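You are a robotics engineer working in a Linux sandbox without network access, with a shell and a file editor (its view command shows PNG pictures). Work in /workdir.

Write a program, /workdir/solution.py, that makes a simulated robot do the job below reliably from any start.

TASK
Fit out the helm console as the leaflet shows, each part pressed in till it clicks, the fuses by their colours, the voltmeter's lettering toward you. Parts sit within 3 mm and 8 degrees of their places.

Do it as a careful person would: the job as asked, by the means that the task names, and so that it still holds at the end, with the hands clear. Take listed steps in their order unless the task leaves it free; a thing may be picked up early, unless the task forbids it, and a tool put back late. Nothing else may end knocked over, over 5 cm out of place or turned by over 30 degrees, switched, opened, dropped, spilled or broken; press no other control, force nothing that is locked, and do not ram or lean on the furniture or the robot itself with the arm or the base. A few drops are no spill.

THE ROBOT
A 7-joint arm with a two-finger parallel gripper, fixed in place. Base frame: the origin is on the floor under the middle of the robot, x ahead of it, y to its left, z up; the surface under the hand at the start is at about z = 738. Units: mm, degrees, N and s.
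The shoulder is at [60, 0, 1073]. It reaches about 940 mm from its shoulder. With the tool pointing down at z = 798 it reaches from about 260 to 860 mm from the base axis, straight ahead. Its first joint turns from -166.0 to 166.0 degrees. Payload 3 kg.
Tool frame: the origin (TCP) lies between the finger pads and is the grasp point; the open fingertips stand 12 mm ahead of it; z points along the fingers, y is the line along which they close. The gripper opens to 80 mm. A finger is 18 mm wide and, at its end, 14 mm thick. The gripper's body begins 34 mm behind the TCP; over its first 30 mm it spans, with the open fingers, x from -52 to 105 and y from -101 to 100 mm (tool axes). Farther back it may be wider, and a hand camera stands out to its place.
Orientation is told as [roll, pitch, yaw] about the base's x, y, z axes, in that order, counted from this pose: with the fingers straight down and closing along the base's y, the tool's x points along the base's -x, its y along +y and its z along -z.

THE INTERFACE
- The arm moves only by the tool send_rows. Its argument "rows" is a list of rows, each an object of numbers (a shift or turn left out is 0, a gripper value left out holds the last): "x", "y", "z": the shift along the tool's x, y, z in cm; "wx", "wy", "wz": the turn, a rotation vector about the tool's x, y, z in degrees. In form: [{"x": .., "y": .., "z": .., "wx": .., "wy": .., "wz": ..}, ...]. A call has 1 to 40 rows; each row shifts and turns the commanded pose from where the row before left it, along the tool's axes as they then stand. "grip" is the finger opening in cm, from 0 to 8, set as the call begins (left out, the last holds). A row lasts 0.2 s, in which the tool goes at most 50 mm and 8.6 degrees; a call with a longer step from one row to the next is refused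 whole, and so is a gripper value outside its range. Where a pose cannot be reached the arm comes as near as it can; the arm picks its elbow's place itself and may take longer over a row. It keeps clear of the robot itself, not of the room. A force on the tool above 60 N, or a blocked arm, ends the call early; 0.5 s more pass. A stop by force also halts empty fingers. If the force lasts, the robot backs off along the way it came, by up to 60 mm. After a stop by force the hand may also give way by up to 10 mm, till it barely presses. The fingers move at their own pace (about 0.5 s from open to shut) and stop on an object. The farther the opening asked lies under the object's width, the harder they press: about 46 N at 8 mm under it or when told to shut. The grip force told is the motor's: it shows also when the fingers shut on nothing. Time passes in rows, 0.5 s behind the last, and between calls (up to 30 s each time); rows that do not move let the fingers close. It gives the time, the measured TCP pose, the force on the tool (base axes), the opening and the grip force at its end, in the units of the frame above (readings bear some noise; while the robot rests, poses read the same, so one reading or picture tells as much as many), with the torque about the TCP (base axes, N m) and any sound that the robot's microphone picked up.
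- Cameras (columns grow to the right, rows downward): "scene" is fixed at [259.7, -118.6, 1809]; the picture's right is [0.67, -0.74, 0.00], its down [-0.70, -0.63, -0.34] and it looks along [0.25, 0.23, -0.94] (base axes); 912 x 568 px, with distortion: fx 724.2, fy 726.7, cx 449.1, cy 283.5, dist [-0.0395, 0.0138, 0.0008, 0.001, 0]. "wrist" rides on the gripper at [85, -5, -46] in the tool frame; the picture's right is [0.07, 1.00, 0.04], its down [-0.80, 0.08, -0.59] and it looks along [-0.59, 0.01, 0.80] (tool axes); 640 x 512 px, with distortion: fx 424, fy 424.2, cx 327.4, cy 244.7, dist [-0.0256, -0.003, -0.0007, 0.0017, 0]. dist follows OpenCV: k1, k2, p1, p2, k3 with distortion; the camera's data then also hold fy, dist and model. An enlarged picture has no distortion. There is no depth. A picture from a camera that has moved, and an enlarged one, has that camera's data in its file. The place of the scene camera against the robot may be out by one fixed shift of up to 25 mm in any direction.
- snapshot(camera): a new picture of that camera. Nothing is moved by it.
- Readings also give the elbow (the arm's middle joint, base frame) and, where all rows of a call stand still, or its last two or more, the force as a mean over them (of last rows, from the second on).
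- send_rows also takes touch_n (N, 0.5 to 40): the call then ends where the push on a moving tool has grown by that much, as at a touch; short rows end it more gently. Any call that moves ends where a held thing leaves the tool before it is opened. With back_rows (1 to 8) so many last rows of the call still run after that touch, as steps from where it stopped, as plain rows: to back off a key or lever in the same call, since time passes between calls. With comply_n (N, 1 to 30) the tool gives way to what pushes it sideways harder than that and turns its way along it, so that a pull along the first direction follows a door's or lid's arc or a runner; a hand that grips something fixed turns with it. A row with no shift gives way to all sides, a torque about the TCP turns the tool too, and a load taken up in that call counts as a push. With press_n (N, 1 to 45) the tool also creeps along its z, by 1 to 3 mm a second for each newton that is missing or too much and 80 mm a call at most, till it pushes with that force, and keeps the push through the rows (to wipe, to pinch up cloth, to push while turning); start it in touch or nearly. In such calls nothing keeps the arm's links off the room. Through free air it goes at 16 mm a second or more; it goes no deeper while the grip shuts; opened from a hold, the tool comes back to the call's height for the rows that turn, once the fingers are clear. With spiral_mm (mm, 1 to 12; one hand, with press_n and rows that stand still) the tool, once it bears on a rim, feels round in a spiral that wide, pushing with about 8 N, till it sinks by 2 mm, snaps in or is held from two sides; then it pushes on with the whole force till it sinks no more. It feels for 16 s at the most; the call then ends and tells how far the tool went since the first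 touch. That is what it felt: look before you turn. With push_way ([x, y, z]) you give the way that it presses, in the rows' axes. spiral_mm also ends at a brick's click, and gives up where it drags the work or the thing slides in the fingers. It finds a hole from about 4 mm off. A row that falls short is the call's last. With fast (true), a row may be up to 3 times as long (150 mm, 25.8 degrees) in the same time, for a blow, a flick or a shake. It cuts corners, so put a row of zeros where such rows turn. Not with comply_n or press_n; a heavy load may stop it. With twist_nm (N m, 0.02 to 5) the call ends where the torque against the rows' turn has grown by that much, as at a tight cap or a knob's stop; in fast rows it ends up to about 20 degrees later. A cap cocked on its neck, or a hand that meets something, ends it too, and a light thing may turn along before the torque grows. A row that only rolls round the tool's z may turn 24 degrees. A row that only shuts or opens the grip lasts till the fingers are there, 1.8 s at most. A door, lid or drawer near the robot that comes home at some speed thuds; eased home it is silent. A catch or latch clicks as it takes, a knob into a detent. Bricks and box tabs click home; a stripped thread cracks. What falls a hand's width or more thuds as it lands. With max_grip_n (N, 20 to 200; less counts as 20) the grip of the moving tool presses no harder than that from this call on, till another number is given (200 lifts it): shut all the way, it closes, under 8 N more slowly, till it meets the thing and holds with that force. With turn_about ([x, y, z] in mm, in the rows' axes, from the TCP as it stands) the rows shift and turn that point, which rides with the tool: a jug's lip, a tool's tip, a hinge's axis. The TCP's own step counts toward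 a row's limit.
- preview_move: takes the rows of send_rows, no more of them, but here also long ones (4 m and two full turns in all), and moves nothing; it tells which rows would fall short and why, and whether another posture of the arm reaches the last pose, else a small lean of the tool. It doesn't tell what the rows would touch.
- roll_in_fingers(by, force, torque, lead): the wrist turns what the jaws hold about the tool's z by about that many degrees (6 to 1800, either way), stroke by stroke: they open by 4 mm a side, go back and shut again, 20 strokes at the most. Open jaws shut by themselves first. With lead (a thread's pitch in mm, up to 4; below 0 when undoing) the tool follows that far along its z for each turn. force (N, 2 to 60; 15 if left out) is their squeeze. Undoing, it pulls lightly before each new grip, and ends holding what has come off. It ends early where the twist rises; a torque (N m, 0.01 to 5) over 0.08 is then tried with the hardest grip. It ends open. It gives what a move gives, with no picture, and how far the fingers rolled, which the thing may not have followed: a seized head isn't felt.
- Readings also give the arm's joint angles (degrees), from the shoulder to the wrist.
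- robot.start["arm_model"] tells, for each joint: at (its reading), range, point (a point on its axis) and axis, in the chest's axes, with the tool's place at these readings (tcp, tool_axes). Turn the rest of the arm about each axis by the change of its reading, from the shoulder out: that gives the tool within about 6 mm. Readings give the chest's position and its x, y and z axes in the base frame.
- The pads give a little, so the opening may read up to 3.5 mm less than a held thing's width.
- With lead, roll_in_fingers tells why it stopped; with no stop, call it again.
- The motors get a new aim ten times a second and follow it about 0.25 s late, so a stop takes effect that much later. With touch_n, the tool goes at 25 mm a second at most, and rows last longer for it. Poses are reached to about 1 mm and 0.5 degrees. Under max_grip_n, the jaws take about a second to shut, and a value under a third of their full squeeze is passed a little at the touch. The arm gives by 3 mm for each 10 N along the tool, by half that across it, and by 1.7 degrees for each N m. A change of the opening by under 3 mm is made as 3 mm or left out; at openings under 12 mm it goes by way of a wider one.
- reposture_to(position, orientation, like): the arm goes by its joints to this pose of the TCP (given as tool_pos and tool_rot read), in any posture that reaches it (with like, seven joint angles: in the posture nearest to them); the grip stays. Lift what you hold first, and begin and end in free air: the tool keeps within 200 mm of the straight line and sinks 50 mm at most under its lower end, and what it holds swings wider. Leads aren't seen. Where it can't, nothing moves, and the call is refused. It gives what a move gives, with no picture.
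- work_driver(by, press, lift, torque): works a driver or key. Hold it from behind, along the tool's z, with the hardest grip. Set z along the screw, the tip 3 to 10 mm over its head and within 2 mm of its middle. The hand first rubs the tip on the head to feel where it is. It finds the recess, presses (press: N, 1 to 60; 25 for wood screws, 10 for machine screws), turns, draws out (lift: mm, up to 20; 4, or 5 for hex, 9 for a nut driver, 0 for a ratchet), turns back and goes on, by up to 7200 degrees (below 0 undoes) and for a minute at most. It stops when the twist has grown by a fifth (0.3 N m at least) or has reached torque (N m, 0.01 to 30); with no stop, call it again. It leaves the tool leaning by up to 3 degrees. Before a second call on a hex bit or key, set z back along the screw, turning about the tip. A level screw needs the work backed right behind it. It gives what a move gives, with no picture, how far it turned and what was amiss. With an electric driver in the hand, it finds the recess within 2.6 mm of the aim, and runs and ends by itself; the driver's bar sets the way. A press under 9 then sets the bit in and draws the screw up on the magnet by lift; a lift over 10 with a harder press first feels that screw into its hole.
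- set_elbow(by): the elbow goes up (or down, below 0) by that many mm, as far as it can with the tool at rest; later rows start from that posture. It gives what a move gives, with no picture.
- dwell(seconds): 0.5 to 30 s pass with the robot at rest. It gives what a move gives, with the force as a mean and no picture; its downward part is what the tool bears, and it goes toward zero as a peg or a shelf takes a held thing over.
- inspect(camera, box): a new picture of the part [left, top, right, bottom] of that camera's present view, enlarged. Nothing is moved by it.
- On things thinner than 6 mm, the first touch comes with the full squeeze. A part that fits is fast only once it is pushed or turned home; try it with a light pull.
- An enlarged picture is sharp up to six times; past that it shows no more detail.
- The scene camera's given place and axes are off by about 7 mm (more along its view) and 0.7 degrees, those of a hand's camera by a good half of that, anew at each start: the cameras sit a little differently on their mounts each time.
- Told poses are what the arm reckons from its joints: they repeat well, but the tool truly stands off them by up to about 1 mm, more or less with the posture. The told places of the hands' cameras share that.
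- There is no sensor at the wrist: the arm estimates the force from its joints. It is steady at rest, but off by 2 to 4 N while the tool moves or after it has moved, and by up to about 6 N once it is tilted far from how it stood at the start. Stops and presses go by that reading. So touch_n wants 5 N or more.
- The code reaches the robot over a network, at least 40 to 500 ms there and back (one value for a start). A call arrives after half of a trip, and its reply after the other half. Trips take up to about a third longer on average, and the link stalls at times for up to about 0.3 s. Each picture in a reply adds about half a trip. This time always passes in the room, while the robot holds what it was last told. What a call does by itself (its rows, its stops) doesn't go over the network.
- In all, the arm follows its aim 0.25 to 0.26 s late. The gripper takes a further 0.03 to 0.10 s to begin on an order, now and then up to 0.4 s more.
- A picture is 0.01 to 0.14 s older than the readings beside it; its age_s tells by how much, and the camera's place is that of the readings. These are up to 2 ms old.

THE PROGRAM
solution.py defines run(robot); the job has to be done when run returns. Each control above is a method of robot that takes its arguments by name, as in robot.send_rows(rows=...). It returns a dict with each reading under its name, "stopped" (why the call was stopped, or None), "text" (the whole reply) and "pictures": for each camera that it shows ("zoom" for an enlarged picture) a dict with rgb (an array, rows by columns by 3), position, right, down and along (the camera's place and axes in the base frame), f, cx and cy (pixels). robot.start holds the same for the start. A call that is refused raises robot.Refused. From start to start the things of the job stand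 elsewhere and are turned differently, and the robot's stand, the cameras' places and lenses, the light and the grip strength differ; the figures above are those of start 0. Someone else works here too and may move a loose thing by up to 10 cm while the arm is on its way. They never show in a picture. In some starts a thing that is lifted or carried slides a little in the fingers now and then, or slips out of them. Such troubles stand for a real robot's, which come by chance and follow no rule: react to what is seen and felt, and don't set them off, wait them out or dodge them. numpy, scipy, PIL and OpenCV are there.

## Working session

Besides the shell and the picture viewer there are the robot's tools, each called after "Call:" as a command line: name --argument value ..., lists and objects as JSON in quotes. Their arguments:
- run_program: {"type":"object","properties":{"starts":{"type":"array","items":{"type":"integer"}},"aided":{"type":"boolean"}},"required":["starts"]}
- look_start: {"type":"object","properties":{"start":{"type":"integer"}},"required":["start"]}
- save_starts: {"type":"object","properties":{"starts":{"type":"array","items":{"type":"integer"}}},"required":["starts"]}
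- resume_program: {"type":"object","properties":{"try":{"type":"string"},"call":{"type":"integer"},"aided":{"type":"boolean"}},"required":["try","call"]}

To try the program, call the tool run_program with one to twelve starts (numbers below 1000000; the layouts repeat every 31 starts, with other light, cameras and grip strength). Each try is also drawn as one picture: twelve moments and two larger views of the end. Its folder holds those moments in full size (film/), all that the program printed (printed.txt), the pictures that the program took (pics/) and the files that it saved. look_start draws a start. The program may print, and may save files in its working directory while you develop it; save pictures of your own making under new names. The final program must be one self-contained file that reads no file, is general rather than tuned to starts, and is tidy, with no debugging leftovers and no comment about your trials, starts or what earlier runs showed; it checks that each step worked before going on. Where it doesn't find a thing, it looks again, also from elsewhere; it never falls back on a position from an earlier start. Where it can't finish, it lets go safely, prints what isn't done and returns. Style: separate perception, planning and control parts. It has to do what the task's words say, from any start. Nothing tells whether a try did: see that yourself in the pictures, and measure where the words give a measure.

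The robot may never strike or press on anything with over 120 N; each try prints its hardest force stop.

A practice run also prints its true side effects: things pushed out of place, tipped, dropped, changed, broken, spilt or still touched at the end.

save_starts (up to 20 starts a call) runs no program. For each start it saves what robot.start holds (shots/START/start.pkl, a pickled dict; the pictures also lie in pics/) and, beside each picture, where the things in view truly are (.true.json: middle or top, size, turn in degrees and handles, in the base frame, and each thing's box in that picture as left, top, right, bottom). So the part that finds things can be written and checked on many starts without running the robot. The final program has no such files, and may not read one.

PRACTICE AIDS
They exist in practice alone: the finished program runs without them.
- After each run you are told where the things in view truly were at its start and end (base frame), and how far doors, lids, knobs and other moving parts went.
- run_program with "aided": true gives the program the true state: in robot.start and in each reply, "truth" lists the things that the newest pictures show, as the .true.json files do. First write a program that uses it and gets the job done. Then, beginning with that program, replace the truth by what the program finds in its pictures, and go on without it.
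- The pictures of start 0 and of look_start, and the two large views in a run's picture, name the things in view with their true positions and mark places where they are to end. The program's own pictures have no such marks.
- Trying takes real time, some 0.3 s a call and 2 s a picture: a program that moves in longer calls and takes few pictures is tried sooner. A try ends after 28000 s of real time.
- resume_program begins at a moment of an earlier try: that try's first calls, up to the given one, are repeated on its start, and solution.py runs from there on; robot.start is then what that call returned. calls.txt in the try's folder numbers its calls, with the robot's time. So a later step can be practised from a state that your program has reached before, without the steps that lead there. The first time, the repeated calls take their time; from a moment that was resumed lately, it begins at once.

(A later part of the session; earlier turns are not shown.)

```bash
cd /workdir; wc -l src/*.py; cat src/h_job.py
```

```text
   183 src/a_geometry.py
   162 src/b_kit.py
   241 src/c_vision.py
   512 src/d_things.py
   316 src/e_planning.py
   412 src/f_grasps.py
   151 src/g_arm.py
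   509 src/h_job.py
  2486 total
from g_arm import *  # BUILD-DROP
from f_grasps import *  # BUILD-DROP


# ======================================================================================
# Control: looking over the bench
# ======================================================================================

# Eye and target in the console's frame, and the camera's spin
HIGH_VIEWS = [((0, -40, 400), (0, 0, 0), 0), ((-40, -40, 330), (0, 0, 0), -80),
              ((-70, -70, 190), (-20, 0, 0), -35), ((70, -70, 190), (20, 0, 0), 35),
              ((40, -40, 330), (0, 0, 0), 80)]
LOW_VIEWS = [((130, 0, 80), (-30, 0, 0), 90), ((0, -150, 80), (0, 10, 0), 0),
             ((-130, 0, 80), (30, 0, 0), -90)]
ROOM_VIEWS = [((-60, -120, 420), (-420, 0, -40), 0), ((0, -120, 400), (0, 260, 20), 0),
              ((60, -120, 420), (380, 0, -40), 0)]


class Scout:
    """Carries the camera about, to measure the console and the room and to find the parts."""

    def __init__(self, arm):
        self.arm, self.bench, self.first_guess = arm, None, None

    def motion(self):
        return Motion(self.arm.model, Obstacles.of(self.bench) if self.bench else self.first_guess)

    def travel(self, posture):
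        """Goes to a posture by a clear route."""
        route = self.motion().route(self.arm.joints, posture, self.arm.gap, self.arm.load())
        try:
            if route is None:
                raise NoWay('no clear way was found')
            for stop in route:
                self.arm.swing(stop)
        except NoWay:
            self.arm.model.barred.append(posture)
            raise

    def look(self, eye, target, spin=0.0):
        """A picture of a target from as near a wanted place as the arm gets, or None."""
        postures = self.motion().viewpoints(self.arm.camera, target, np.linalg.norm(eye - target),
                                            eye - target, spin)
        for posture in itertools.islice(postures, 6):
            with contextlib.suppress(NoWay):
                self.travel(posture)
                return self.arm.look()
        return None

    def stand_back(self, bearing):
        """Holds the hand high and near the robot, with the camera facing a bearing."""
        tool = (shift(self.arm.model.shoulder[:2], ROUGH_TABLE_Z + 430) @ turn(Z, bearing)
                @ shift(400, 0, 0) @ turn(Y, 12) @ TOOL_DOWN)
        for posture in self.arm.model.postures(tool)[:1]:
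            with contextlib.suppress(NoWay):
                self.arm.swing(posture)

    def sightings(self):
        """The console's rough pose and scale, as seen from one bearing after another."""
        scene, shoulder = View(self.arm.robot.start['pictures']['scene']), self.arm.model.shoulder
        aim = heading(scene.on_level(scene.centre, ROUGH_TABLE_Z) - shoulder)
        self.stand_back(heading(self.arm.pose[:3, 3] - shoulder))
        for side in (0, 15, -15, 30, -30, 45):
            self.stand_back(aim + side)
            if found := find_console(self.arm.look(), ROUGH_TABLE_Z):
                yield found

    def measure_bench(self):
        """Finds the console, calibrates the camera on it and measures the room."""
        def pictures(wanted):
            views = [self.look(apply(console, eye), apply(console, target), spin)
                     for eye, target, spin in wanted]
            return [view for view in views if view]

        for console, scale in self.sightings():
            self.first_guess = Obstacles(console[2, 3] - PANEL[2], [
                box_around(CONSOLE.points * scale, console),
                box_around(block(700, 300, -PANEL[2], 220, (0, 340)), console)])
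            if len(views := pictures(HIGH_VIEWS)) < 3:
                continue
            console, scale, mount, agreement = calibrate(
                views, console, scale, (24, 20, 16, 12, 10, 8, 6, 4, 3, 2, 1, 1))
            if agreement > 0.62:
                self.arm.mount = mount
                console, scale, self.arm.mount, _ = calibrate(
                    views + pictures(LOW_VIEWS), console, scale, (4, 3, 2, 2, 1.5, 1, 1))
                self.bench = Bench(console, scale, views + pictures(ROOM_VIEWS))
                return
        raise Setback('the console was not found')

    def scan(self, point, height=300, aside=(0, 0)):
        """Looks down on a point of the table and takes note of what lies there."""
        target = np.array([*point[:2], self.bench.table_z])
        view = self.look(target + self.bench.table[:3, :3] @ (*aside, height), target)
        if view:
            self.bench.update(view, self.arm.look)

    def survey(self, height=400, aside=(0, 0)):
        """The scans that cover the table patch by patch."""
        room, spacing = self.bench.room, 0.7 * height
        low, high = room.low + spacing / 2, room.high - (spacing / 2, 270)
        xs, ys = (np.linspace(a, b, round((b - a) / spacing) + 1) for a, b in zip(low, high))
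        return [(apply(self.bench.table, (x, y, 0)), height, aside)
                for column, x in enumerate(xs) for y in ys[::-1 if column % 2 else 1]]

    def search(self, seat):
        """Seeks a missing part: all over the table, among the doubtful things, then closer."""
        def second_looks():
            for thing in list(self.bench.loose):
                if thing.score < SURE or thing.kind is seat.kind or not thing.kind.holds:
                    thing.score = thing.sight = 0.0
                    yield thing.middle, 240

        scans = itertools.chain(self.survey(400, (-60, 60)), second_looks(),
                                self.survey(280, (60, 0)))
        self.bench.sought = seat
        while self.bench.is_short_of(seat) and (scan := next(scans, None)):
            self.scan(*scan)
        self.bench.sought = None

    def find_stray(self, seat):
        """Seeks a missing part on the console."""
        first = self.bench.first_view
        view = self.look(first.eye, first.on_level(first.centre, self.bench.console[2, 3]))
        return view and self.bench.stray(view, seat)


# ======================================================================================
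# Control: taking, carrying and pressing in one part
# ======================================================================================

class Fitter:
    """Carries out the planner's moves, checking each step by eye and by feel."""

    TAPS = 14

    def __init__(self, arm, scout):
        self.arm, self.scout, self.bench = arm, scout, scout.bench
        self.down = None        # gravity in tool axes when the held part was last seen

    def back_out(self):
        self.arm.move(shift(PICK_HOVER * way_out(self.arm.aim)) @ self.arm.aim, 5)

    def let_go(self, opening):
        """Releases the held part, backs out and makes sure that it has stayed behind."""
        arm, held = self.arm, self.arm.held
        arm.release(opening)
        self.back_out()
        arm.grip(0, held.kind.squeeze)
        if arm.gap > 1:
            arm.hold(held)
            raise Setback('the part has clung to the fingers')

    def hover_over(self, thing, posture, opening):
        """Brings the hand over a part and makes sure that the part is still there."""
        arm, bench = self.arm, self.bench
        arm.grip(opening)
        self.scout.travel(posture)
        bench.update(arm.look(), arm.look)
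        if thing not in bench.loose or not bench.confirm(thing, arm.look):
            raise Setback('the part is not as it was seen')

    def reach(self, tool):
        """Feels its way in to a tool pose at a part."""
        if self.arm.move(shift(25 * way_out(tool)) @ tool, 5, touch_n=8):
            self.arm.move(tool, 3, touch_n=7)
        if apart(self.arm.pose, tool)[0] > 2.5:
            self.back_out()
            raise Setback('the fingers met something')

    def check_close_by(self, thing, seat):
        """Makes sure that the part between the open fingers is still there and suits its seat."""
        seen = thing.middle
        sight_line = unit(seen - (self.arm.pose @ self.arm.camera)[:3, 3])
        if not (self.bench.confirm(thing, self.arm.look) and seat.takes(thing)
                and np.linalg.norm(np.cross(thing.middle - seen, sight_line)) < 3):
            self.back_out()
            raise Setback('from close by, the part is not as it was seen')

    def draw(self, way):
        """Sets the fingertips down on the part that lies under them, and draws it along a way."""
        arm = self.arm
        missed = arm.rise(-20, 1.5, touch_n=6)
        if missed or apply(arm.pose, finger_points(0))[:, 2].min() < self.bench.table_z + 2:
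            self.back_out()
            raise Setback('the fingertips missed the part')
        bend = 7 * arm.model.give(arm.joints, Z)
        arm.move(nudged(arm.aim, -bend), 1)
        arm.move(shift(way) @ arm.aim, 5, touch_n=20)
        arm.move(nudged(arm.aim, 2 * bend), 2)

    def drag(self, thing, drag):
        arm, bench, seen = self.arm, self.bench, thing.middle
        self.hover_over(thing, drag.posture, 0)
        tool = shift(thing.middle - seen) @ drag.tool
        if drag.rakes:
            self.reach(tool)
            slack = 5 * unit(drag.way)
            arm.move(shift(drag.way + slack) @ tool, 5, touch_n=15)
            arm.move(shift(-slack) @ arm.aim, 5)
        else:
            self.reach(shift(0, 0, 12) @ tool)
            self.draw(drag.way)
        drawn = difference(tool, arm.pose)[:3]
        self.back_out()
        bench.loose.remove(thing)
        self.scout.scan(thing.middle + drawn)
        if any(other.kind is thing.kind and np.linalg.norm(other.middle - thing.middle) < 12
               for other in bench.loose):
            raise Setback('the part did not come along')

    def take(self, planner, carry):
        arm, thing, grasp = self.arm, planner.thing, carry.grasp
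        self.hover_over(thing, carry.pick.posture, carry.pick.opening)
        stop = planner.renewed().on_table(thing.pose, grasp, margin=0.7)
        if not stop:
            raise Setback('there is no room for the hand')
        arm.grip(stop.opening)
        tool, pose = thing.pose @ grasp.tool, thing.pose
        self.reach(shift(0, 0, 3 * grasp.on_table) @ tool)
        self.check_close_by(thing, planner.seat)
        if grasp.on_table:
            arm.rise(-10, 1, touch_n=6)
            pose = shift(0, 0, arm.pose[2, 3] - tool[2, 3]) @ pose
        arm.grip(0, thing.kind.squeeze)
        if not (-8 if thing.kind.soft else -4) < arm.gap - grasp.width < 1.5 or arm.gap < 0.7:
            arm.release(stop.opening)
            self.back_out()
            raise Setback('the grasp missed')
        error = difference(np.eye(4), inverse(arm.pose) @ pose @ grasp.tool) * (1, 0, 1, 0, 1, 0)
        self.bench.loose.remove(thing)
        arm.hold(Thing(thing.kind, thing.shape, twist(error) @ inverse(grasp.tool), thing.colour))
        self.down = None
        self.check_hold()
        arm.rise(10, 5)
        arm.move(shift(PICK_HOVER * way_out(tool)) @ tool, 5)

    def pluck(self, thing, pickup):
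        """Lifts a stray part off the console, by feel."""
        arm = self.arm
        arm.grip(pickup.pick.opening)
        self.scout.travel(pickup.pick.posture)
        if arm.move(shift(0, 0, 30) @ pickup.tool, 5, touch_n=8):
            arm.move(shift(0, 0, -8) @ pickup.tool, 1.5, touch_n=6)
        arm.grip(0, thing.kind.squeeze)
        if arm.gap < 0.7 or not arm.rise(PICK_HOVER, 3, touch_n=12):
            arm.release(pickup.pick.opening)
            self.back_out()
            raise Setback('the stray part did not come')
        arm.hold(replace(thing, pose=inverse(pickup.grasp.tool)))

    def feel_hold(self):
        if not self.arm.holds():
            raise Setback('the part slipped out of the fingers')

    def check_hold(self):
        """Looks how the part lies in the fingers now; tells whether that could be seen."""
        arm, held, down = self.arm, self.arm.held, -self.arm.pose[2, :3]
        self.feel_hold()
        view = arm.look(apply(arm.pose, held.middle), held.shape.radius + 5, past_load=False)
        view.blockers += self.bench.blockers()
        shape = squeezed(held, arm.gap) if held.kind.soft else held.shape
        downs = () if self.down is None else np.linspace(self.down, down, 3)
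        pose, agreement = fit_in_hand(view, shape, arm.pose @ held.pose, arm.pose, downs)
        self.down = down
        if agreement > 0.5:
            held.pose = inverse(arm.pose) @ pose
        return agreement > 0.5

    def set_down(self, stop):
        arm, bench, held = self.arm, self.bench, self.arm.held
        self.scout.travel(stop.posture)
        if self.check_hold():
            bench.update(arm.look(), arm.look)
        tool, obstacles = stop.pose @ inverse(held.pose), Obstacles.of(bench)
        if obstacles.gap(apply(tool, finger_points(round(stop.opening)))) < 0:
            raise Setback('something lies where the part was to be set down')
        if arm.move(shift(0, 0, 10) @ tool, 5, touch_n=8):
            arm.move(shift(0, 0, -6) @ tool, 1.5, touch_n=6)
        self.feel_hold()
        self.let_go(stop.opening)

    def sight_console(self):
        """The shift from the console as it is known to the console as the camera sees it from
        here, which cancels the arm's error."""
        view, bench = self.arm.look(), self.bench
        view.blockers += [(thing.shape, thing.pose) for thing in bench.fitted]
        pose, agreement = fit_pose(view, bench.shape, bench.console, (1, 1, 0.7, 0.1, 0.1, 0.2),
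                                   (2.5, 1.5, 1, 0.7), count=1500, pivot=self.arm.pose[:3, 3])
        return pose @ inverse(bench.console) if agreement > 0.4 else np.eye(4)

    def line_up(self, planner, grasp):
        """Brings the held part over its seat; gives the stop there and the tool's pose at home."""
        held = self.arm.held
        for _ in range(4):
            if np.any(np.greater(apart(held.pose, inverse(grasp.tool)), (2.5, 4))):
                grasp = replace(grasp, tool=inverse(held.pose))
            if not (stop := planner.at_seat(grasp)):
                break
            self.scout.travel(stop.posture)
            correction, before = self.sight_console(), held.pose
            self.check_hold()
            if np.all(np.less(apart(held.pose, before), (2.5, 4))):
                return stop, correction @ stop.pose @ inverse(held.pose)
        raise Setback('the part has slid too far in the fingers')

    def tap(self, home, proud):
        """Lowers the held part onto its seat; gives how far over home it comes to bear."""
        arm, kind, clicks = self.arm, self.arm.held.kind, self.arm.clicks
        rim = home[2, 3] + kind.entry
        if arm.move(shift(0, 0, kind.entry + 8) @ home, 5, touch_n=9):
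            arm.move(shift(0, 0, proud - 1) @ home, 1.5, touch_n=7)
        if arm.clicks == clicks:
            arm.push(14, rim - kind.lead - 1)
        if arm.clicks == clicks and kind.bladed and rim - kind.lead < arm.pose[2, 3] < rim - 0.5:
            arm.push(46, rim - kind.lead - 0.5)
        self.feel_hold()
        return 0 if arm.clicks > clicks else arm.pose[2, 3] - home[2, 3]

    def feel_in(self, planner, grasp):
        """Taps with the held part along a widening spiral till it sinks below its seat's rim.

        Gives the stop there and the tool's pose at home.
        """
        kind, missed = planner.kind, []
        spots = [apply(turn(Z, 137.5 * k), kind.play * np.sqrt(k) * X) for k in range(self.TAPS)]
        for _ in range(self.TAPS):
            (stop, home), spot = self.line_up(planner, grasp), spots.pop(0)
            height = self.tap(shift(spot) @ home, stop.proud)
            missed = sorted(missed + [(height, spot)], key=lambda tap: tap[0])
            rim = min(missed[-2][0] + 0.3, kind.entry + 1) if len(missed) > 2 else kind.entry
            if height < rim - kind.lead:
                return stop, home
            if missed[0][0] < rim - kind.lead:      # the rim lies higher than it seemed at first
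                spots.insert(0, missed.pop(0)[1])
            self.arm.rise(max(PLACE_HOVER - 12 - height, 5), 10)
        raise Setback('the part does not enter its seat')

    def insert(self, planner, grasp):
        """Sets the held part into its seat, and presses it as far home as the grasp allows."""
        arm, seat, held, clicks = self.arm, planner.seat, self.arm.held, self.arm.clicks
        stop, home = self.feel_in(planner, grasp)
        force = 17 if held.kind.soft else 46        # more would make it slide in the fingers
        if arm.clicks == clicks:
            arm.push(force, home[2, 3] + (stop.proud + 0.4 if stop.proud else -2.5))
        self.let_go(stop.opening)
        seat.part = replace(held, pose=self.bench.console @ shift(seat.place))
        seat.done = arm.clicks > clicks

    def press(self, seat, pinch):
        """Presses a part home from straight above: pinched by its sides, which keeps it upright,
        or with the shut fingertips."""
        arm = self.arm
        stop = PartPlanner(arm.model, self.bench, seat.part, seat).to_press(arm.joints, pinch)
        if not stop:
            raise Setback('there is no room to press')
        arm.grip(stop.opening)
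        self.scout.travel(stop.posture)
        home, clicks = self.sight_console() @ stop.pose, arm.clicks
        arm.move(shift(0, 0, seat.kind.entry + (-1 if pinch else 4)) @ home, 4, touch_n=8)
        if pinch:
            arm.grip(0, 20)
            arm.grip(0)
        is_there = not pinch or arm.gap > stop.opening / 3
        if is_there:
            arm.move(shift(0, 0, -2) @ home, 1.5, touch_n=7)
            if arm.clicks == clicks:
                arm.push(40 if seat.done else 52, home[2, 3] - 3)
        proud = arm.pose[2, 3] - home[2, 3]
        arm.release(stop.opening)
        self.back_out()
        if arm.clicks > clicks or (not pinch and abs(proud) < 1):
            seat.done = True
        elif not is_there if pinch else proud < -2.5:
            seat.part, seat.done = None, False
            raise Setback('the part is not in its seat')

    def finish(self, seat):
        """Presses a part till it has clicked. A bladed part may sit proud or askew even then, and
        is set flush with the fingertips."""
        for _ in range(2):
            if not seat.done:
                self.press(seat, not seat.kind.stands)
        if seat.kind.bladed or not seat.done:
            self.press(seat, False)
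        if not seat.done:
            seat.part = None
            raise Setback('it did not click')


# ======================================================================================
# Control: the job
# ======================================================================================

class Job:
    """Fills the seats in the leaflet's order, looking again and trying anew after a setback."""

    ATTEMPTS = 16

    def __init__(self, robot):
        self.arm, self.mishaps = Arm(robot), (Setback, robot.Refused)
        self.scout = Scout(self.arm)
        self.scout.measure_bench()
        self.bench, self.fitter = self.scout.bench, Fitter(self.arm, self.scout)
        self.scans = self.scout.survey()        # the looks at the table that are due
        self.shunned = []                       # tool poses in which something has failed
        self.planned = None                     # the last move, and its planner

    def work(self):
        for step in self.bench.steps:
            for seat in step:
                self.fill(seat)
            if not all(seat.done for seat in step):
                return

    def fill(self, seat):
        for _ in range(self.ATTEMPTS):
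            try:
                if seat.done or not self.attempt(seat):
                    return
            except self.mishaps as mishap:
                print(f'{seat}: {mishap}')

    def attempt(self, seat):
        """Makes one move towards filling a seat; tells whether there may be more to make."""
        self.free_hand()
        while self.scans:
            self.scout.scan(*self.scans.pop())
        if not seat.part:
            self.planned = self.plan(seat)
            if not self.planned:
                return False
            self.carry_out(*self.planned)
        if seat.part:
            self.fitter.finish(seat)
        return True

    def plan(self, seat):
        """The next move for a seat, with its planner; or None."""
        self.scout.search(seat)
        if self.bench.is_short_of(seat) and (stray := self.scout.find_stray(seat)):
            planner = PartPlanner(self.arm.model, self.bench, stray, seat, self.shunned)
            if pickup := planner.off_console():
                return pickup, planner
        return next_move(self.arm.model, self.bench, seat, self.shunned)

    def carry_out(self, move, planner):
        fitter, thing = self.fitter, planner.thing
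        try:
            if isinstance(move, Drag):
                fitter.drag(thing, move)
            elif not isinstance(move, Carry):
                fitter.pluck(thing, move)
            elif move.to_seat:
                fitter.take(planner, move)
                fitter.insert(planner, move.grasp)
            else:
                fitter.take(planner, move)
                fitter.set_down(move.place)
                self.bench.add(Thing(thing.kind, thing.shape, move.place.pose, thing.colour, SURE))
        except self.mishaps:
            if self.arm.holds():
                self.shunned.append(move.place.pose @ move.grasp.tool)
            elif planner.seat.takes(thing):
                self.shunned.append(move.tool)
                self.scans.append((thing.middle,))
                self.bench.loose = [other for other in self.bench.loose if other is not thing]
            raise

    def free_hand(self):
        """Puts a part that is still held down on the table, or notes where it was lost."""
        arm = self.arm
        if arm.holds():
            pickup, planner = self.planned
            stop = planner.renewed().put_aside(pickup.grasp) or pickup.pick
            self.scans.append((stop.pose[:3, 3],))
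            self.fitter.set_down(stop)
        elif arm.held:
            arm.held = None
            self.scans.append((arm.pose[:3, 3],))
            arm.rise(40)

    def leave(self):
        """Lets go of all, and takes the hand clear."""
        arm, middle = self.arm, self.bench.console[:3, 3]
        with contextlib.suppress(*self.mishaps):
            self.free_hand()
        with contextlib.suppress(*self.mishaps):
            if arm.holds():
                arm.rise(self.bench.table_z - arm.pose[2, 3], 5, touch_n=6)
                self.fitter.let_go(arm.gap + 10)
            self.scout.look(middle + 330 * Z, middle)

    def report(self):
        left = [str(seat) for seat in self.bench.seats if not seat.done]
        print('Not fitted: ' + ', '.join(left) if left else 'All parts are pressed home.')


def run(robot):
    try:
        job = Job(robot)
    except (Setback, robot.Refused) as mishap:
        print(f'Nothing is fitted: {mishap}')
        return
    try:
        job.work()
    finally:
        job.leave()
        job.report()
```

View /workdir/runs/045_start254/film.png

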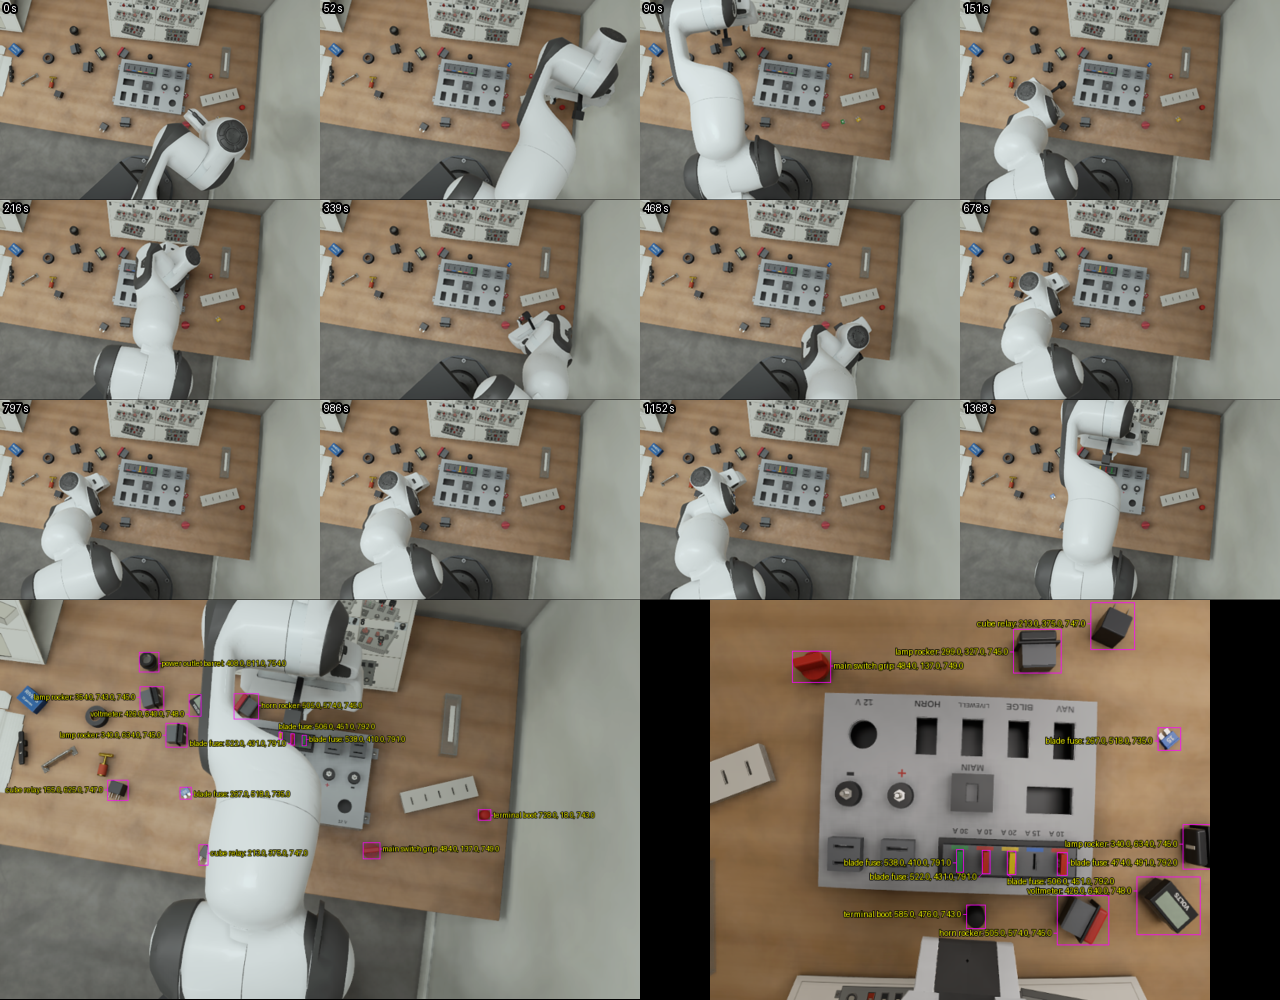

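```bash
cd /workdir; ls runs/045_start254/pics | grep png | tr '\n' ' '; echo; awk '{print $1,$2,$4}' runs/045_start254/calls.txt | awk '{printf "%s:%s ", $1, substr($3,1,4)}' | fold -w 220
```

```text
000_scene.png 000_wrist.png 003_wrist.png 006_wrist.png 008_wrist.png 011_wrist.png 013_wrist.png 016_wrist.png 018_wrist.png 022_wrist.png 027_wrist.png 030_wrist.png 032_wrist.png 035_wrist.png 038_wrist.png 039_zoom.png 040_zoom.png 041_zoom.png 042_zoom.png 043_zoom.png 044_zoom.png 046_zoom.png 047_zoom.png 050_wrist.png 051_zoom.png 052_zoom.png 055_wrist.png 056_zoom.png 057_zoom.png 058_zoom.png 061_wrist.png 062_zoom.png 063_zoom.png 066_wrist.png 067_zoom.png 068_zoom.png 069_zoom.png 070_zoom.png 073_wrist.png 074_zoom.png 075_zoom.png 076_zoom.png 079_wrist.png 080_zoom.png 081_zoom.png 082_zoom.png 085_wrist.png 086_zoom.png 088_zoom.png 089_zoom.png 094_wrist.png 095_zoom.png 101_zoom.png 104_zoom.png 110_zoom.png 111_wrist.png 121_wrist.png 122_zoom.png 127_zoom.png 130_zoom.png 136_wrist.png 137_zoom.png 159_wrist.png 183_wrist.png 184_zoom.png 188_zoom.png 192_zoom.png 196_zoom.png 197_wrist.png 198_zoom.png 208_wrist.png 209_zoom.png 213_zoom.png 216_zoom.png 222_wrist.png 223_zoom.png 252_wrist.png 269_wrist.png 270_zoom.png 275_zoom.png 278_zoom.png 282_zoom.png 283_wrist.png 292_wrist.png 293_zoom.png 297_zoom.png 300_zoom.png 306_wrist.png 307_zoom.png 326_wrist.png 344_wrist.png 345_zoom.png 350_zoom.png 353_zoom.png 358_zoom.png 359_wrist.png 368_wrist.png 369_zoom.png 373_zoom.png 376_zoom.png 380_zoom.png 381_wrist.png 390_wrist.png 391_zoom.png 395_zoom.png 398_zoom.png 402_zoom.png 403_wrist.png 412_wrist.png 413_zoom.png 417_zoom.png 420_zoom.png 424_zoom.png 425_wrist.png 434_wrist.png 435_zoom.png 439_zoom.png 442_zoom.png 446_zoom.png 447_wrist.png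 456_wrist.png 457_zoom.png 461_zoom.png 464_zoom.png 468_zoom.png 469_wrist.png 478_wrist.png 479_zoom.png 483_zoom.png 486_zoom.png 490_zoom.png 491_wrist.png 500_wrist.png 501_zoom.png 505_zoom.png 508_zoom.png 512_zoom.png 513_wrist.png 522_wrist.png 523_zoom.png 527_zoom.png 530_zoom.png 534_zoom.png 535_wrist.png 543_wrist.png 544_zoom.png 548_zoom.png 552_zoom.png 556_zoom.png 557_wrist.png 565_wrist.png 566_zoom.png 570_zoom.png 573_zoom.png 577_zoom.png 578_wrist.png 587_wrist.png 588_zoom.png 592_zoom.png 595_zoom.png 599_zoom.png 600_wrist.png 608_wrist.png 610_zoom.png 614_zoom.png 617_zoom.png 621_zoom.png 622_wrist.png 630_wrist.png 631_zoom.png 635_zoom.png 638_zoom.png 643_zoom.png 644_wrist.png 652_wrist.png 653_zoom.png 657_zoom.png 660_zoom.png 664_zoom.png 665_wrist.png 674_wrist.png 675_zoom.png 679_zoom.png 682_zoom.png 686_zoom.png 687_wrist.png 696_wrist.png 697_zoom.png 707_wrist.png 708_zoom.png 711_wrist.png 712_zoom.png 716_zoom.png 719_zoom.png 723_zoom.png 724_wrist.png 732_wrist.png 733_zoom.png 738_zoom.png 741_zoom.png 746_wrist.png 747_zoom.png 766_wrist.png 784_wrist.png 
1:repo 2:repo 3:snap 4:repo 5:snap 6:repo 7:snap 8:repo 9:snap 10:repo 11:snap 12:repo 13:snap 14:repo 15:snap 16:repo 17:repo 18:snap 19:repo 20:repo 21:repo 22:snap 23:repo 24:snap 25:repo 26:snap 27:repo 28:snap 29:re
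po 30:snap 31:insp 32:insp 33:insp 34:insp 35:insp 36:insp 37:insp 38:insp 39:repo 40:snap 41:insp 42:insp 43:repo 44:snap 45:insp 46:insp 47:insp 48:repo 49:snap 50:insp 51:insp 52:repo 53:snap 54:insp 55:insp 56:insp 5
7:insp 58:repo 59:snap 60:insp 61:insp 62:insp 63:repo 64:snap 65:insp 66:insp 67:insp 68:repo 69:snap 70:insp 71:insp 72:insp 73:send 74:repo 75:repo 76:snap 77:insp 78:send 79:send 80:send 81:insp 82:send 83:send 84:in
sp 85:send 86:send 87:repo 88:repo 89:insp 90:snap 91:send 92:send 93:send 94:send 95:send 96:send 97:repo 98:snap 99:insp 100:send 101:send 102:send 103:insp 104:send 105:send 106:insp 107:send 108:send 109:repo 110:rep
o 111:snap 112:insp 113:send 114:send 115:send 116:send 117:send 118:send 119:send 120:send 121:send 122:send 123:send 124:send 125:send 126:send 127:send 128:send 129:send 130:repo 131:snap 132:send 133:send 134:send 13
5:send 136:send 137:send 138:send 139:send 140:send 141:send 142:send 143:send 144:send 145:send 146:send 147:send 148:send 149:send 150:repo 151:snap 152:insp 153:send 154:send 155:send 156:insp 157:send 158:send 159:in
sp 160:send 161:send 162:repo 163:insp 164:snap 165:insp 166:send 167:send 168:send 169:send 170:send 171:send 172:repo 173:snap 174:insp 175:send 176:send 177:send 178:insp 179:send 180:send 181:insp 182:send 183:send 1
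84:repo 185:repo 186:snap 187:insp 188:send 189:send 190:send 191:send 192:send 193:send 194:send 195:send 196:send 197:send 198:send 199:send 200:send 201:send 202:send 203:send 204:send 205:send 206:send 207:send 208:s
end 209:send 210:send 211:send 212:repo 213:snap 214:send 215:send 216:send 217:send 218:send 219:send 220:send 221:send 222:send 223:send 224:send 225:send 226:send 227:send 228:repo 229:snap 230:insp 231:send 232:send 
233:send 234:insp 235:send 236:send 237:insp 238:send 239:send 240:repo 241:insp 242:snap 243:send 244:send 245:send 246:send 247:send 248:send 249:repo 250:snap 251:insp 252:send 253:send 254:send 255:insp 256:send 257:
send 258:insp 259:send 260:send 261:repo 262:repo 263:snap 264:insp 265:send 266:send 267:send 268:send 269:send 270:send 271:send 272:send 273:send 274:send 275:send 276:send 277:send 278:send 279:send 280:send 281:repo
 282:snap 283:send 284:send 285:send 286:send 287:send 288:send 289:send 290:send 291:send 292:send 293:send 294:send 295:send 296:send 297:send 298:repo 299:snap 300:insp 301:send 302:send 303:send 304:insp 305:send 306
:send 307:insp 308:send 309:send 310:repo 311:repo 312:insp 313:snap 314:send 315:send 316:send 317:send 318:send 319:send 320:repo 321:snap 322:insp 323:send 324:send 325:send 326:insp 327:send 328:send 329:insp 330:sen
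d 331:send 332:repo 333:insp 334:snap 335:send 336:send 337:send 338:send 339:send 340:send 341:repo 342:snap 343:insp 344:send 345:send 346:send 347:insp 348:send 349:send 350:insp 351:send 352:send 353:repo 354:insp 35
5:snap 356:send 357:send 358:send 359:send 360:send 361:send 362:repo 363:snap 364:insp 365:send 366:send 367:send 368:insp 369:send 370:send 371:insp 372:send 373:send 374:repo 375:insp 376:snap 377:send 378:send 379:se
nd 380:send 381:send 382:send 383:repo 384:snap 385:insp 386:send 387:send 388:send 389:insp 390:send 391:send 392:insp 393:send 394:send 395:repo 396:insp 397:snap 398:send 399:send 400:send 401:send 402:send 403:send 4
04:repo 405:snap 406:insp 407:send 408:send 409:send 410:insp 411:send 412:send 413:insp 414:send 415:send 416:repo 417:insp 418:snap 419:send 420:send 421:send 422:send 423:send 424:send 425:repo 426:snap 427:insp 428:s
end 429:send 430:send 431:insp 432:send 433:send 434:insp 435:send 436:send 437:repo 438:insp 439:snap 440:send 441:send 442:send 443:send 444:send 445:send 446:repo 447:snap 448:insp 449:send 450:send 451:send 452:insp 
453:send 454:send 455:insp 456:send 457:send 458:repo 459:insp 460:snap 461:send 462:send 463:send 464:send 465:send 466:send 467:repo 468:snap 469:insp 470:send 471:send 472:send 473:insp 474:send 475:send 476:insp 477:
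send 478:send 479:repo 480:insp 481:snap 482:send 483:send 484:send 485:send 486:send 487:send 488:repo 489:snap 490:insp 491:send 492:send 493:send 494:insp 495:send 496:send 497:insp 498:send 499:send 500:repo 501:insp
 502:snap 503:send 504:send 505:send 506:send 507:send 508:send 509:repo 510:snap 511:insp 512:send 513:send 514:send 515:insp 516:send 517:send 518:insp 519:send 520:send 521:repo 522:insp 523:snap 524:send 525:send 526
:send 527:send 528:send 529:send 530:repo 531:snap 532:insp 533:send 534:send 535:send 536:insp 537:send 538:send 539:insp 540:send 541:send 542:repo 543:insp 544:snap 545:send 546:send 547:send 548:send 549:send 550:sen
d 551:repo 552:snap 553:insp 554:send 555:send 556:send 557:insp 558:send 559:send 560:insp 561:send 562:send 563:repo 564:insp 565:snap 566:send 567:send 568:send 569:send 570:send 571:send 572:repo 573:snap 574:insp 57
5:send 576:send 577:send 578:insp 579:send 580:send 581:insp 582:send 583:send 584:repo 585:insp 586:snap 587:send 588:send 589:send 590:send 591:send 592:send 593:repo 594:snap 595:insp 596:send 597:send 598:send 599:in
sp 600:send 601:send 602:insp 603:send 604:send 605:repo 606:insp 607:snap 608:send 609:send 610:send 611:send 612:send 613:send 614:repo 615:snap 616:insp 617:send 618:send 619:send 620:insp 621:send 622:send 623:insp 6
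24:send 625:send 626:repo 627:insp 628:snap 629:send 630:send 631:send 632:send 633:send 634:send 635:repo 636:repo 637:snap 638:insp 639:send 640:send 641:send 642:send 643:send 644:send 645:send 646:repo 647:snap 648:i
nsp 649:send 650:repo 651:snap 652:insp 653:send 654:send 655:send 656:insp 657:send 658:send 659:insp 660:send 661:send 662:repo 663:insp 664:snap 665:send 666:send 667:send 668:send 669:send 670:send 671:repo 672:snap 
673:insp 674:send 675:send 676:send 677:insp 678:send 679:send 680:insp 681:send 682:send 683:repo 684:repo 685:snap 686:insp 687:send 688:send 689:send 690:send 691:send 692:send 693:send 694:send 695:send 696:send 697:
send 698:send 699:send 700:send 701:send 702:send 703:send 704:repo 705:snap 706:send 707:send 708:send 709:send 710:send 711:send 712:send 713:send 714:send 715:send 716:send 717:send 718:send 719:send 720:send 721:repo
 722:snap 
```

```bash
cd /workdir; cat src/f_grasps.py
```

```text
from e_planning import *  # BUILD-DROP


# ======================================================================================
# Planning: grasps, and carrying a part to its seat or to a better place
# ======================================================================================

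LEANS = (0, 10, 20, 28, 34, 40, 45, 49, 52, 55, 58)
PICK_HOVER, PLACE_HOVER = 65, 60
CLEARING = 250      # how far a neighbour is taken away from a part that it hems in


@dataclass(eq=False)
class Grasp:
    tool: np.ndarray        # the tool's pose in the part's frame
    width: float
    cost: float
    on_table: bool          # the part is so thin that the fingertips have to feel for the table


@dataclass(eq=False)
class Stop:
    """One end of a carry: the part's pose there, and the posture from which the hand goes in."""
    pose: np.ndarray
    posture: np.ndarray
    opening: float
    cost: float
    proud: float = 0.0      # how far above that pose the hand has to let go


@dataclass(eq=False)
class Pickup:
    grasp: Grasp
    pick: Stop

    @property
    def tool(self):
        return self.pick.pose @ self.grasp.tool


@dataclass(eq=False)
class Carry(Pickup):
    place: Stop
    to_seat: bool
    cost: float             # of this carry and of all that is left to do with the part


@dataclass(eq=False)
class Drag:
    """Drawing a part over the table with the shut fingertips."""
    tool: np.ndarray
    posture: np.ndarray
    way: np.ndarray
    rakes: bool             # the fingertips stand behind the part, not on it
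    cost: float = 30.0


def way_out(tool):
    """The direction from which the hand comes to a part: between the vertical and its own axis."""
    return unit(Z - tool[:3, 2])


def lean_of(tool):
    return angle_between(tool[:3, 2], -Z)


def lean_cost(lean):
    return abs(lean) / 50 + (lean / 55) ** 2


def held_face(kind, axis, solid):
    """The points of what the fingers hold, its width, and how low and high they may reach."""
    shape = kind.shape
    if solid is None:
        foot = shape.points[shape.points[:, 2] < shape.low[2] + 0.1]
        return foot * (1, 1, 0) + shape.middle * Z, np.ptp(shape.points[:, 2]), -np.inf, np.inf
    face = shape.solids[solid]
    width, level = np.ptp(face[:, axis]), face[:, 2].mean()
    wider = [s[:, 2] for s in shape.solids if np.ptp(s[:, axis]) > width + 2]
    return (face, width, max((z.max() + 1 for z in wider if z.mean() < level), default=-np.inf),
            min((z.min() - 1 for z in wider if z.mean() > level), default=np.inf))


def grasps(kind, up, height, to_fit):
    """The ways to take a part whose origin lies at a height above its support, best first.

    up: the vertical in the part's frame; to_fit: whether its lower end has to stay free.
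    """
    thin = np.ptp(kind.shape.points @ up) < 8
    spins = range(0, 180, 15) if not kind.spins and abs(up[2]) > 0.9 else [0]
    found = []
    for rank, (axis, solid) in enumerate(kind.holds):
        face, width, floor, ceiling = held_face(kind, axis, solid)
        if abs(up[axis]) > 0.2 or (to_fit and solid is None):
            continue
        floor = max(floor, kind.finger_floor) if to_fit else floor
        middle, closing = (face.min(0) + face.max(0)) / 2, np.eye(3)[axis]
        pads = np.array([(x, 0, z) for x in (-9, 9) for z in (-12, FINGERTIP)])
        for side, lean in itertools.product((1, -1), {*LEANS, *np.negative(LEANS)}):
            along = apply(turn(closing, lean), unit(closing * up[axis] - up))
            axes = np.column_stack([np.cross(side * closing, along), side * closing, along])
            lowest = min(np.min(finger_points(round(width) + 8) @ axes.T @ up) - (0 if thin else 2),
                         np.min(HAND_POINTS @ axes.T @ up) - (1.1 if thin else 3.5))
            levels = pads @ axes[2]
            limits = [(up, -height - lowest), (Z, floor - levels.min()),
                      (-Z, levels.max() - ceiling)]
            for aside in (0, -6, 6) if abs(lean) <= 20 and not to_fit else (0,):
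                place = middle - 3 * along + aside * axes[:, 0]
                for normal, least in limits * 3:
                    slide = normal - closing * normal[axis]
                    place = place + slide * max(0, least - normal @ place) / max(slide @ slide, 0.1)
                outline = cv2.convexHull(((face - place) @ axes[:, ::2]).astype(np.float32))
                area = cv2.intersectConvexConvex(outline, PAD.astype(np.float32))[0]
                share = area / min(cv2.contourArea(outline), 200)
                if share > 0.17 and all(normal @ place > least - 0.1 for normal, least in limits):
                    cost = (lean_cost(lean) + 1.4 * max(0, np.log(0.8 / share)) + 0.1 * rank
                            + abs(aside) / 8 + (solid is None) * (2 if thin else 0.5))
                    found += [Grasp(turn(Z, spin) @ pose_of(axes, place), width, cost, thin)
                              for spin in spins]
    return sorted(found, key=lambda grasp: grasp.cost)


class PartPlanner:
    """Plans the next move of one part: to its seat if it can be, else to a better place.

    shunned: tool poses in which taking or fitting a part has failed.
    """

    REGRASP_COST = 1.5

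    def __init__(self, model, bench, thing, seat, shunned=()):
        self.bench, self.thing, self.seat, self.kind = bench, thing, seat, thing.kind
        self.obstacles = Obstacles.of(bench, thing)
        self.motion = Motion(model, self.obstacles)
        self.shunned, self.seated = shunned, {}

    def renewed(self):
        """The same planner, for the bench as it is known now."""
        return PartPlanner(self.motion.model, self.bench, self.thing, self.seat, self.shunned)

    def plan(self):
        """The cheapest carry, or a drag if the part can hardly be taken where it lies; or None."""
        direct = self.straight_to_seat()
        carry = self.to_better_place(direct.cost if direct else np.inf) or direct
        if carry and (carry.pick.cost < 6 or self._failures() % 3 == 2):
            return carry
        return self.drag() or carry

    def _failures(self):
        """How often something has failed at the part's present place."""
        return sum(np.linalg.norm(tool[:3, 3] - self.thing.middle) < self.kind.shape.radius + 25
                   for tool in self.shunned)

    def _distrust(self, tool):
        return 3 * sum(np.all(np.less(apart(tool, other), (15, 20))) for other in self.shunned)

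    def _grasps(self, to_fit):
        pose, holder = self.thing.pose, self.thing.holder
        support = holder.points[:, 2].max() if holder else self.bench.table_z
        return grasps(self.kind, pose[2, :3], pose[2, 3] - support, to_fit)

    def on_table(self, pose, grasp, margin=2.0):
        """The stop for taking the part from a pose on the table, or leaving it there; or None."""
        tool = pose @ grasp.tool
        hover = PICK_HOVER * way_out(tool)
        for spare, least in ((12, max(5, margin)), (7, margin)):
            gap = self.obstacles.swept_gap(tool, grasp.width + spare, hover, least)
            if gap >= least:
                found = self.motion.posture(tool, hover)
                return found and Stop(pose, found[0], grasp.width + spare,
                                      found[1] + max(0, 10 - gap) / 4 + self._distrust(tool))
        return None

    def at_seat(self, grasp):
        """The stop for fitting the part in a grasp, or None."""
        if grasp not in self.seated:
            place = self.bench.console @ shift(self.seat.place)
            stops = [self._seat_stop(place @ twin @ self._tipped(grasp), grasp)
                     for twin in self.kind.twins() if lean_of(grasp.tool) < 65]
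            self.seated[grasp] = min(filter(None, stops), key=lambda stop: stop.cost, default=None)
        return self.seated[grasp]

    def _tipped(self, grasp):
        """A flat part goes into its slot a little tipped, which lifts the hand off the console."""
        if not grasp.on_table:
            return np.eye(4)
        foot = shift(0, 0, -self.kind.entry)
        return foot @ turn(np.cross(Z, grasp.tool[:3, 2]), 6) @ inverse(foot)

    def _seat_stop(self, pose, grasp):
        kind, opening, graze = self.kind, grasp.width + 6, 1.8 * grasp.on_table
        for proud in np.linspace(0, min(0.6 * kind.entry, kind.entry - kind.lead - 1), 9):
            tool = shift(0, 0, proud) @ pose @ grasp.tool
            if all(self.obstacles.hand_gap(shift(0, 0, up) @ tool, opening, graze) > margin
                   for up, margin in ((0, 1), (12, 2))):
                found = self.motion.posture(tool, (PLACE_HOVER - proud) * Z)
                seen_end_on = grasp.on_table and lean_of(grasp.tool) > 48
                cost = (lean_cost(lean_of(tool)) + self._distrust(tool) + 4 * seen_end_on
                        + (0.5 if kind.stands else 3) * (proud > 0) + 2 * proud / kind.entry)
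                return found and Stop(pose, found[0], opening, found[1] + cost, proud)
        return None

    def to_press(self, joints, pinch):
        """The stop, with the tool's pose, for pressing the part home in its seat; or None."""
        (_, half_width, height), stops = self.kind.shape.high, []
        opening, level = (2 * half_width + 22, 0.35 * height) if pinch else (0, height)
        for yaw in range(0, 360, 180 if pinch else 90):
            tool = self.thing.pose @ shift(0, 0, level + FINGERTIP) @ turn(Z, yaw) @ TOOL_DOWN
            if self.obstacles.hand_gap(tool, opening) > 2 and (
                    found := self.motion.posture(tool, PLACE_HOVER * Z)):
                cost = found[1] + np.abs(found[0] - joints).max() / 200
                stops.append(Stop(tool, found[0], opening, cost))
        return min(stops, key=lambda stop: stop.cost, default=None)

    def straight_to_seat(self):
        best, limit = None, np.inf
        for grasp in self._grasps(to_fit=True):
            pick = grasp.cost < limit and self.on_table(self.thing.pose, grasp)
            place = pick and grasp.cost + pick.cost < limit and self.at_seat(grasp)
            if place and grasp.cost + pick.cost + place.cost < limit:
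                best = Carry(grasp, pick, place, True, grasp.cost + pick.cost + place.cost)
                limit = best.cost - 0.25
        return best

    def _layings(self, grasp, lyings):
        """The ways to lay the part on an open table from a grasp: (cost, pose, ways on)."""
        for (rest, ways_on), twin in itertools.product(lyings, (0, 180)[:self.kind.spins or 2]):
            pose = rest @ turn(Z, twin)
            tool = pose @ grasp.tool
            if abs(tool[2, 1]) < 0.2 and Obstacles(0, []).hand_gap(tool, grasp.width + 8) > 0:
                cost = grasp.cost + lean_cost(lean_of(tool)) + self.REGRASP_COST + ways_on[0][0]
                yield cost, pose, ways_on

    def _lyings(self):
        """The ways in which the part may be left lying, each with its cheapest ways on from
        there: (cost, grasp) to fit it, or to turn it more nearly upright."""
        lyings = []
        for rest in sorted(self.kind.rests[not self.kind.stands:], key=lambda r: -r[2, 2]):
            fitting = filter(self.at_seat, grasps(self.kind, rest[2, :3], rest[2, 3], True))
            ways_on = [(g.cost + self.at_seat(g).cost, g) for g in itertools.islice(fitting, 8)]
            better = [lying for lying in lyings if lying[0][2, 2] > rest[2, 2] + 0.3]
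            if better:
                ways_on += [(cost, g) for g in grasps(self.kind, rest[2, :3], rest[2, 3], False)
                            for cost, _, _ in self._layings(g, better)]
            if ways_on:
                lyings.append((rest, sorted(ways_on, key=lambda way: way[0])[:6]))
        return lyings

    def _free_spots(self, away_from):
        """Places on the table with room around them and within easy reach: (cost, point)."""
        bench, spots, chosen = self.bench, [], []
        ends = np.array([self.thing.middle, apply(bench.console, self.seat.place)])
        for x, y in itertools.product(*(np.arange(low + 80, high - 80, 25)
                                        for low, high in zip(bench.room.low, bench.room.high))):
            spot = apply(bench.table, (x, y, 0))
            space = self.obstacles.gap(spot[None] + 2 * Z, cap=200) - self.kind.shape.radius
            reach = np.linalg.norm((spot - self.motion.model.shoulder)[:2])
            if (space > 15 and 330 < reach < 700
                    and all(np.linalg.norm(spot - point) > CLEARING for point in away_from)):
                detour = np.linalg.norm(ends - spot, axis=1).sum() - np.linalg.norm(np.diff(ends.T))
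                cost = detour / 500 + max(0, 1 - space / 80) + ((reach - 500) / 300) ** 2
                spots.append((cost, spot))
        for cost, spot in sorted(spots, key=lambda s: s[0]):
            if all(np.linalg.norm(spot - other) > 60 for _, other in chosen):
                chosen.append((cost, spot))
        return chosen

    def to_better_place(self, limit=np.inf, away_from=()):
        """A carry that leaves the part where, and lying how, it is easier to fit; or None if
        none stays under a cost."""
        lyings, options = self._lyings() if limit > self.REGRASP_COST + 1 else [], []
        for grasp in self._grasps(to_fit=False):
            layings = [laying for laying in self._layings(grasp, lyings) if laying[0] < limit]
            if layings and (pick := self.on_table(self.thing.pose, grasp)):
                options += [(pick.cost + cost, grasp, pick, *laying) for cost, *laying in layings]
        options.sort(key=lambda option: option[0])
        spots = self._free_spots(away_from) if options else []
        trials = sorted(((option[0] + spot[0] + 0.2 * rank, option, spot)
                         for rank, option in enumerate(options) for spot in spots),
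                        key=lambda trial: trial[0])
        best = None
        for count, (_, option, (spot_cost, spot)) in enumerate(trials[:200]):
            option_cost, grasp, pick, lying, ways_on = option
            for yaw in range(0, 360, 20):
                pose, cost = shift(spot) @ turn(Z, yaw) @ lying, option_cost + spot_cost
                place = cost + 0.05 * count < limit and self.on_table(pose, grasp, margin=4)
                if place and cost + place.cost < limit:
                    onward = [toll + stop.cost for toll, next_grasp in ways_on
                              if (stop := self.on_table(pose, next_grasp, margin=4))]
                    cost += place.cost + min(onward, default=np.inf) - ways_on[0][0]
                    if cost < limit:
                        best, limit = Carry(grasp, pick, place, False, cost), cost - 0.2
        return best

    def put_aside(self, grasp):
        """The stop for leaving the part on a free spot, tilted as it was found; or None."""
        lying = shift(-self.thing.middle[:2], -self.thing.points[:, 2].min()) @ self.thing.pose
        stops = (self.on_table(shift(spot) @ turn(Z, yaw) @ lying, grasp, margin=4)
                 for _, spot in self._free_spots(()) for yaw in range(0, 360, 20))
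        return min(itertools.islice(filter(None, stops), 20), key=lambda s: s.cost, default=None)

    def off_console(self):
        """A pickup from straight above, for a stray part of which only a box is known; or None."""
        pickups, thickness = [], self.thing.shape.high[2]
        heights = (2, 5, 9, 16, 24, 32)
        for yaw, height, spare in itertools.product(range(0, 360, 15), heights, (0, 12)):
            tool = shift(0, 0, height + FINGERTIP) @ turn(Z, yaw) @ TOOL_DOWN
            width, skew = np.ptp(self.thing.shape.points @ tool[:3, 1]), abs((yaw + 45) % 90 - 45)
            snags = [self.obstacles.hand_gap(self.thing.pose @ tool, gap - 3) < 0
                     for gap in (width, thickness)]
            cost = height / 3 + skew / 15 + width / 30 - spare / 6 + snags[1] * thickness / 4
            grasp = Grasp(tool, width + spare, cost, True)
            if (grasp.width + 12 < FULL_GAP and not snags[0]
                    and (pick := self.on_table(self.thing.pose, grasp, margin=0.5))):
                pickups.append(Pickup(grasp, pick))
        return min(pickups, key=lambda p: p.grasp.cost + p.pick.cost, default=None)

    def _behind(self, tool, bearing):
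        """A tool pose on top of the part, lowered behind it for raking it towards a bearing."""
        thing = self.thing
        part = Obstacles(0, [box_around(solid, thing.pose) for solid in thing.shape.solids])
        depth = min(np.ptp(thing.points[:, 2]) - 2, 300 / max(lean_of(tool), 10))
        tool, step = shift(0, 0, -depth) @ tool, shift(apply(turn(Z, bearing), -2 * X))
        while part.swept_gap(tool, 0, PICK_HOVER * way_out(tool), 4) < 4:
            tool = step @ tool
        return tool

    def _touches(self, bearing):
        """Tool poses for raking the part towards a bearing or, if that is None, with the shut
        fingertips on top of it: (cost, pose, hover posture), best first."""
        points, touches = self.thing.points, []
        top = points[points[:, 2] > points[:, 2].max() - 1.5]
        top = np.append((top.min(0) + top.max(0))[:2] / 2, top[:, 2].max())
        leans, asides = (0, 15, -15, 30, -30, 45, -45), (0, 5, -5)
        if bearing is not None:
            top[:2], asides = self.thing.middle[:2], (0,)
        manners = itertools.product(leans, leans[:5], asides)
        for effort, pitch, roll, aside in sorted(
                (lean_cost(np.hypot(p, 1.5 * r)) + abs(a) / 8, p, r, a) for p, r, a in manners):
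            if sum(touch[0] < effort + 1.5 for touch in touches) > 8:
                break
            for yaw in range(0, 360, 15):
                tool = self.bench.table @ turn(Z, yaw) @ turn(Y, pitch) @ turn(X, roll) @ TOOL_DOWN
                tips = apply(tool, rectangle(18, 28, FINGERTIP, (aside, 0)))
                tool = shift(top - tips[tips[:, 2] < tips[:, 2].min() + 1].mean(0)) @ tool
                tool = tool if bearing is None else self._behind(tool, bearing)
                hover = PICK_HOVER * way_out(tool)
                gap = self.obstacles.swept_gap(tool, 0, hover, 2)
                if gap >= 2 and (found := self.motion.posture(tool, hover)):
                    cost = effort + found[1] + max(0, 10 - gap) / 4 + self._distrust(tool)
                    touches.append((cost, tool, found[0]))
        return sorted(touches, key=lambda touch: touch[0])

    def _slides(self, length, spacing):
        """The clear shifts of the part over the table that have some length, roomiest first."""
        points = apply(self.thing.pose, box_skin(self.kind.shape, 6))
        needed = min(self.obstacles.gap(points) - 0.3, 3)
        ways = [(self.bench.table @ turn(Z, yaw))[:3, 0] for yaw in range(0, 360, spacing)]
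        ways = [way for way in ways if self.bench.room.holds(points + length * way, 15).all()]
        ways = [length * way for way in ways
                if all(self.obstacles.gap(points + k * way) > needed for k in range(length, 0, -5))]
        return sorted(ways, key=lambda way: -self.obstacles.gap(points + way, cap=200))

    def _drag(self, rakes):
        touches_for, options = functools.cache(self._touches), self._grasps(to_fit=False)[:60]
        if not rakes and not touches_for(None):
            return None
        best, limit, least_effort = None, np.inf, 0
        for length in (30, 60, 100, 160, 240):
            for way in self._slides(length, 30 if rakes else 10):
                pose, taking = shift(way) @ self.thing.pose, np.inf
                for grasp in options:
                    if grasp.cost + 0.3 < min(taking, limit - length / 60 - least_effort):
                        stop = self.on_table(pose, grasp, margin=8)
                        taking = min(taking, grasp.cost + stop.cost) if stop else taking
                cost, bearing = length / 60 + taking, round(heading(way)) if rakes else None
                touches = touches_for(bearing) if cost + least_effort < limit else []
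                for effort, tool, posture in touches:
                    if (cost + effort < limit and self.obstacles.swept_gap(tool, 0, way, 2) >= 2
                            and self.motion.follow(posture, shift(way) @ tool) is not None):
                        best, limit = Drag(tool, posture, way, rakes), cost + effort - 0.3
                        least_effort = touches[0][0]
        return best

    def drag(self):
        """A drag that brings the part to where it can be taken, or None. With each failure at
        the part, the other manner of dragging comes first."""
        if self.thing.holder:
            return None
        rakes = self._failures() % 2 == 1
        return self._drag(rakes) or self._drag(not rakes)


def next_move(model, bench, seat, shunned):
    """The next move towards filling a seat, with its planner; or None.

    If no part for the seat can be moved, a part of the kit that lies near it is cleared away.
    """
    parts = bench.parts_for(seat)
    planners = [PartPlanner(model, bench, part, seat, shunned) for part in parts]
    moves = [(move, planner) for planner in planners if (move := planner.plan())]
    if moves:
        return min(moves, key=lambda pair: pair[0].cost)
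    pairs = [(np.linalg.norm(part.middle - other.middle), part, other)
             for part, other in itertools.product(parts, bench.loose) if other not in parts]
    for distance, part, other in sorted(pairs, key=lambda pair: pair[0]):
        its_seat = next((s for s in bench.seats if s.takes(other) and not s.part), None)
        if its_seat and distance < CLEARING - 20:
            planner = PartPlanner(model, bench, other, its_seat, shunned)
            if move := planner.to_better_place(away_from=[part.middle]) or planner.drag():
                return move, planner
    return None
```

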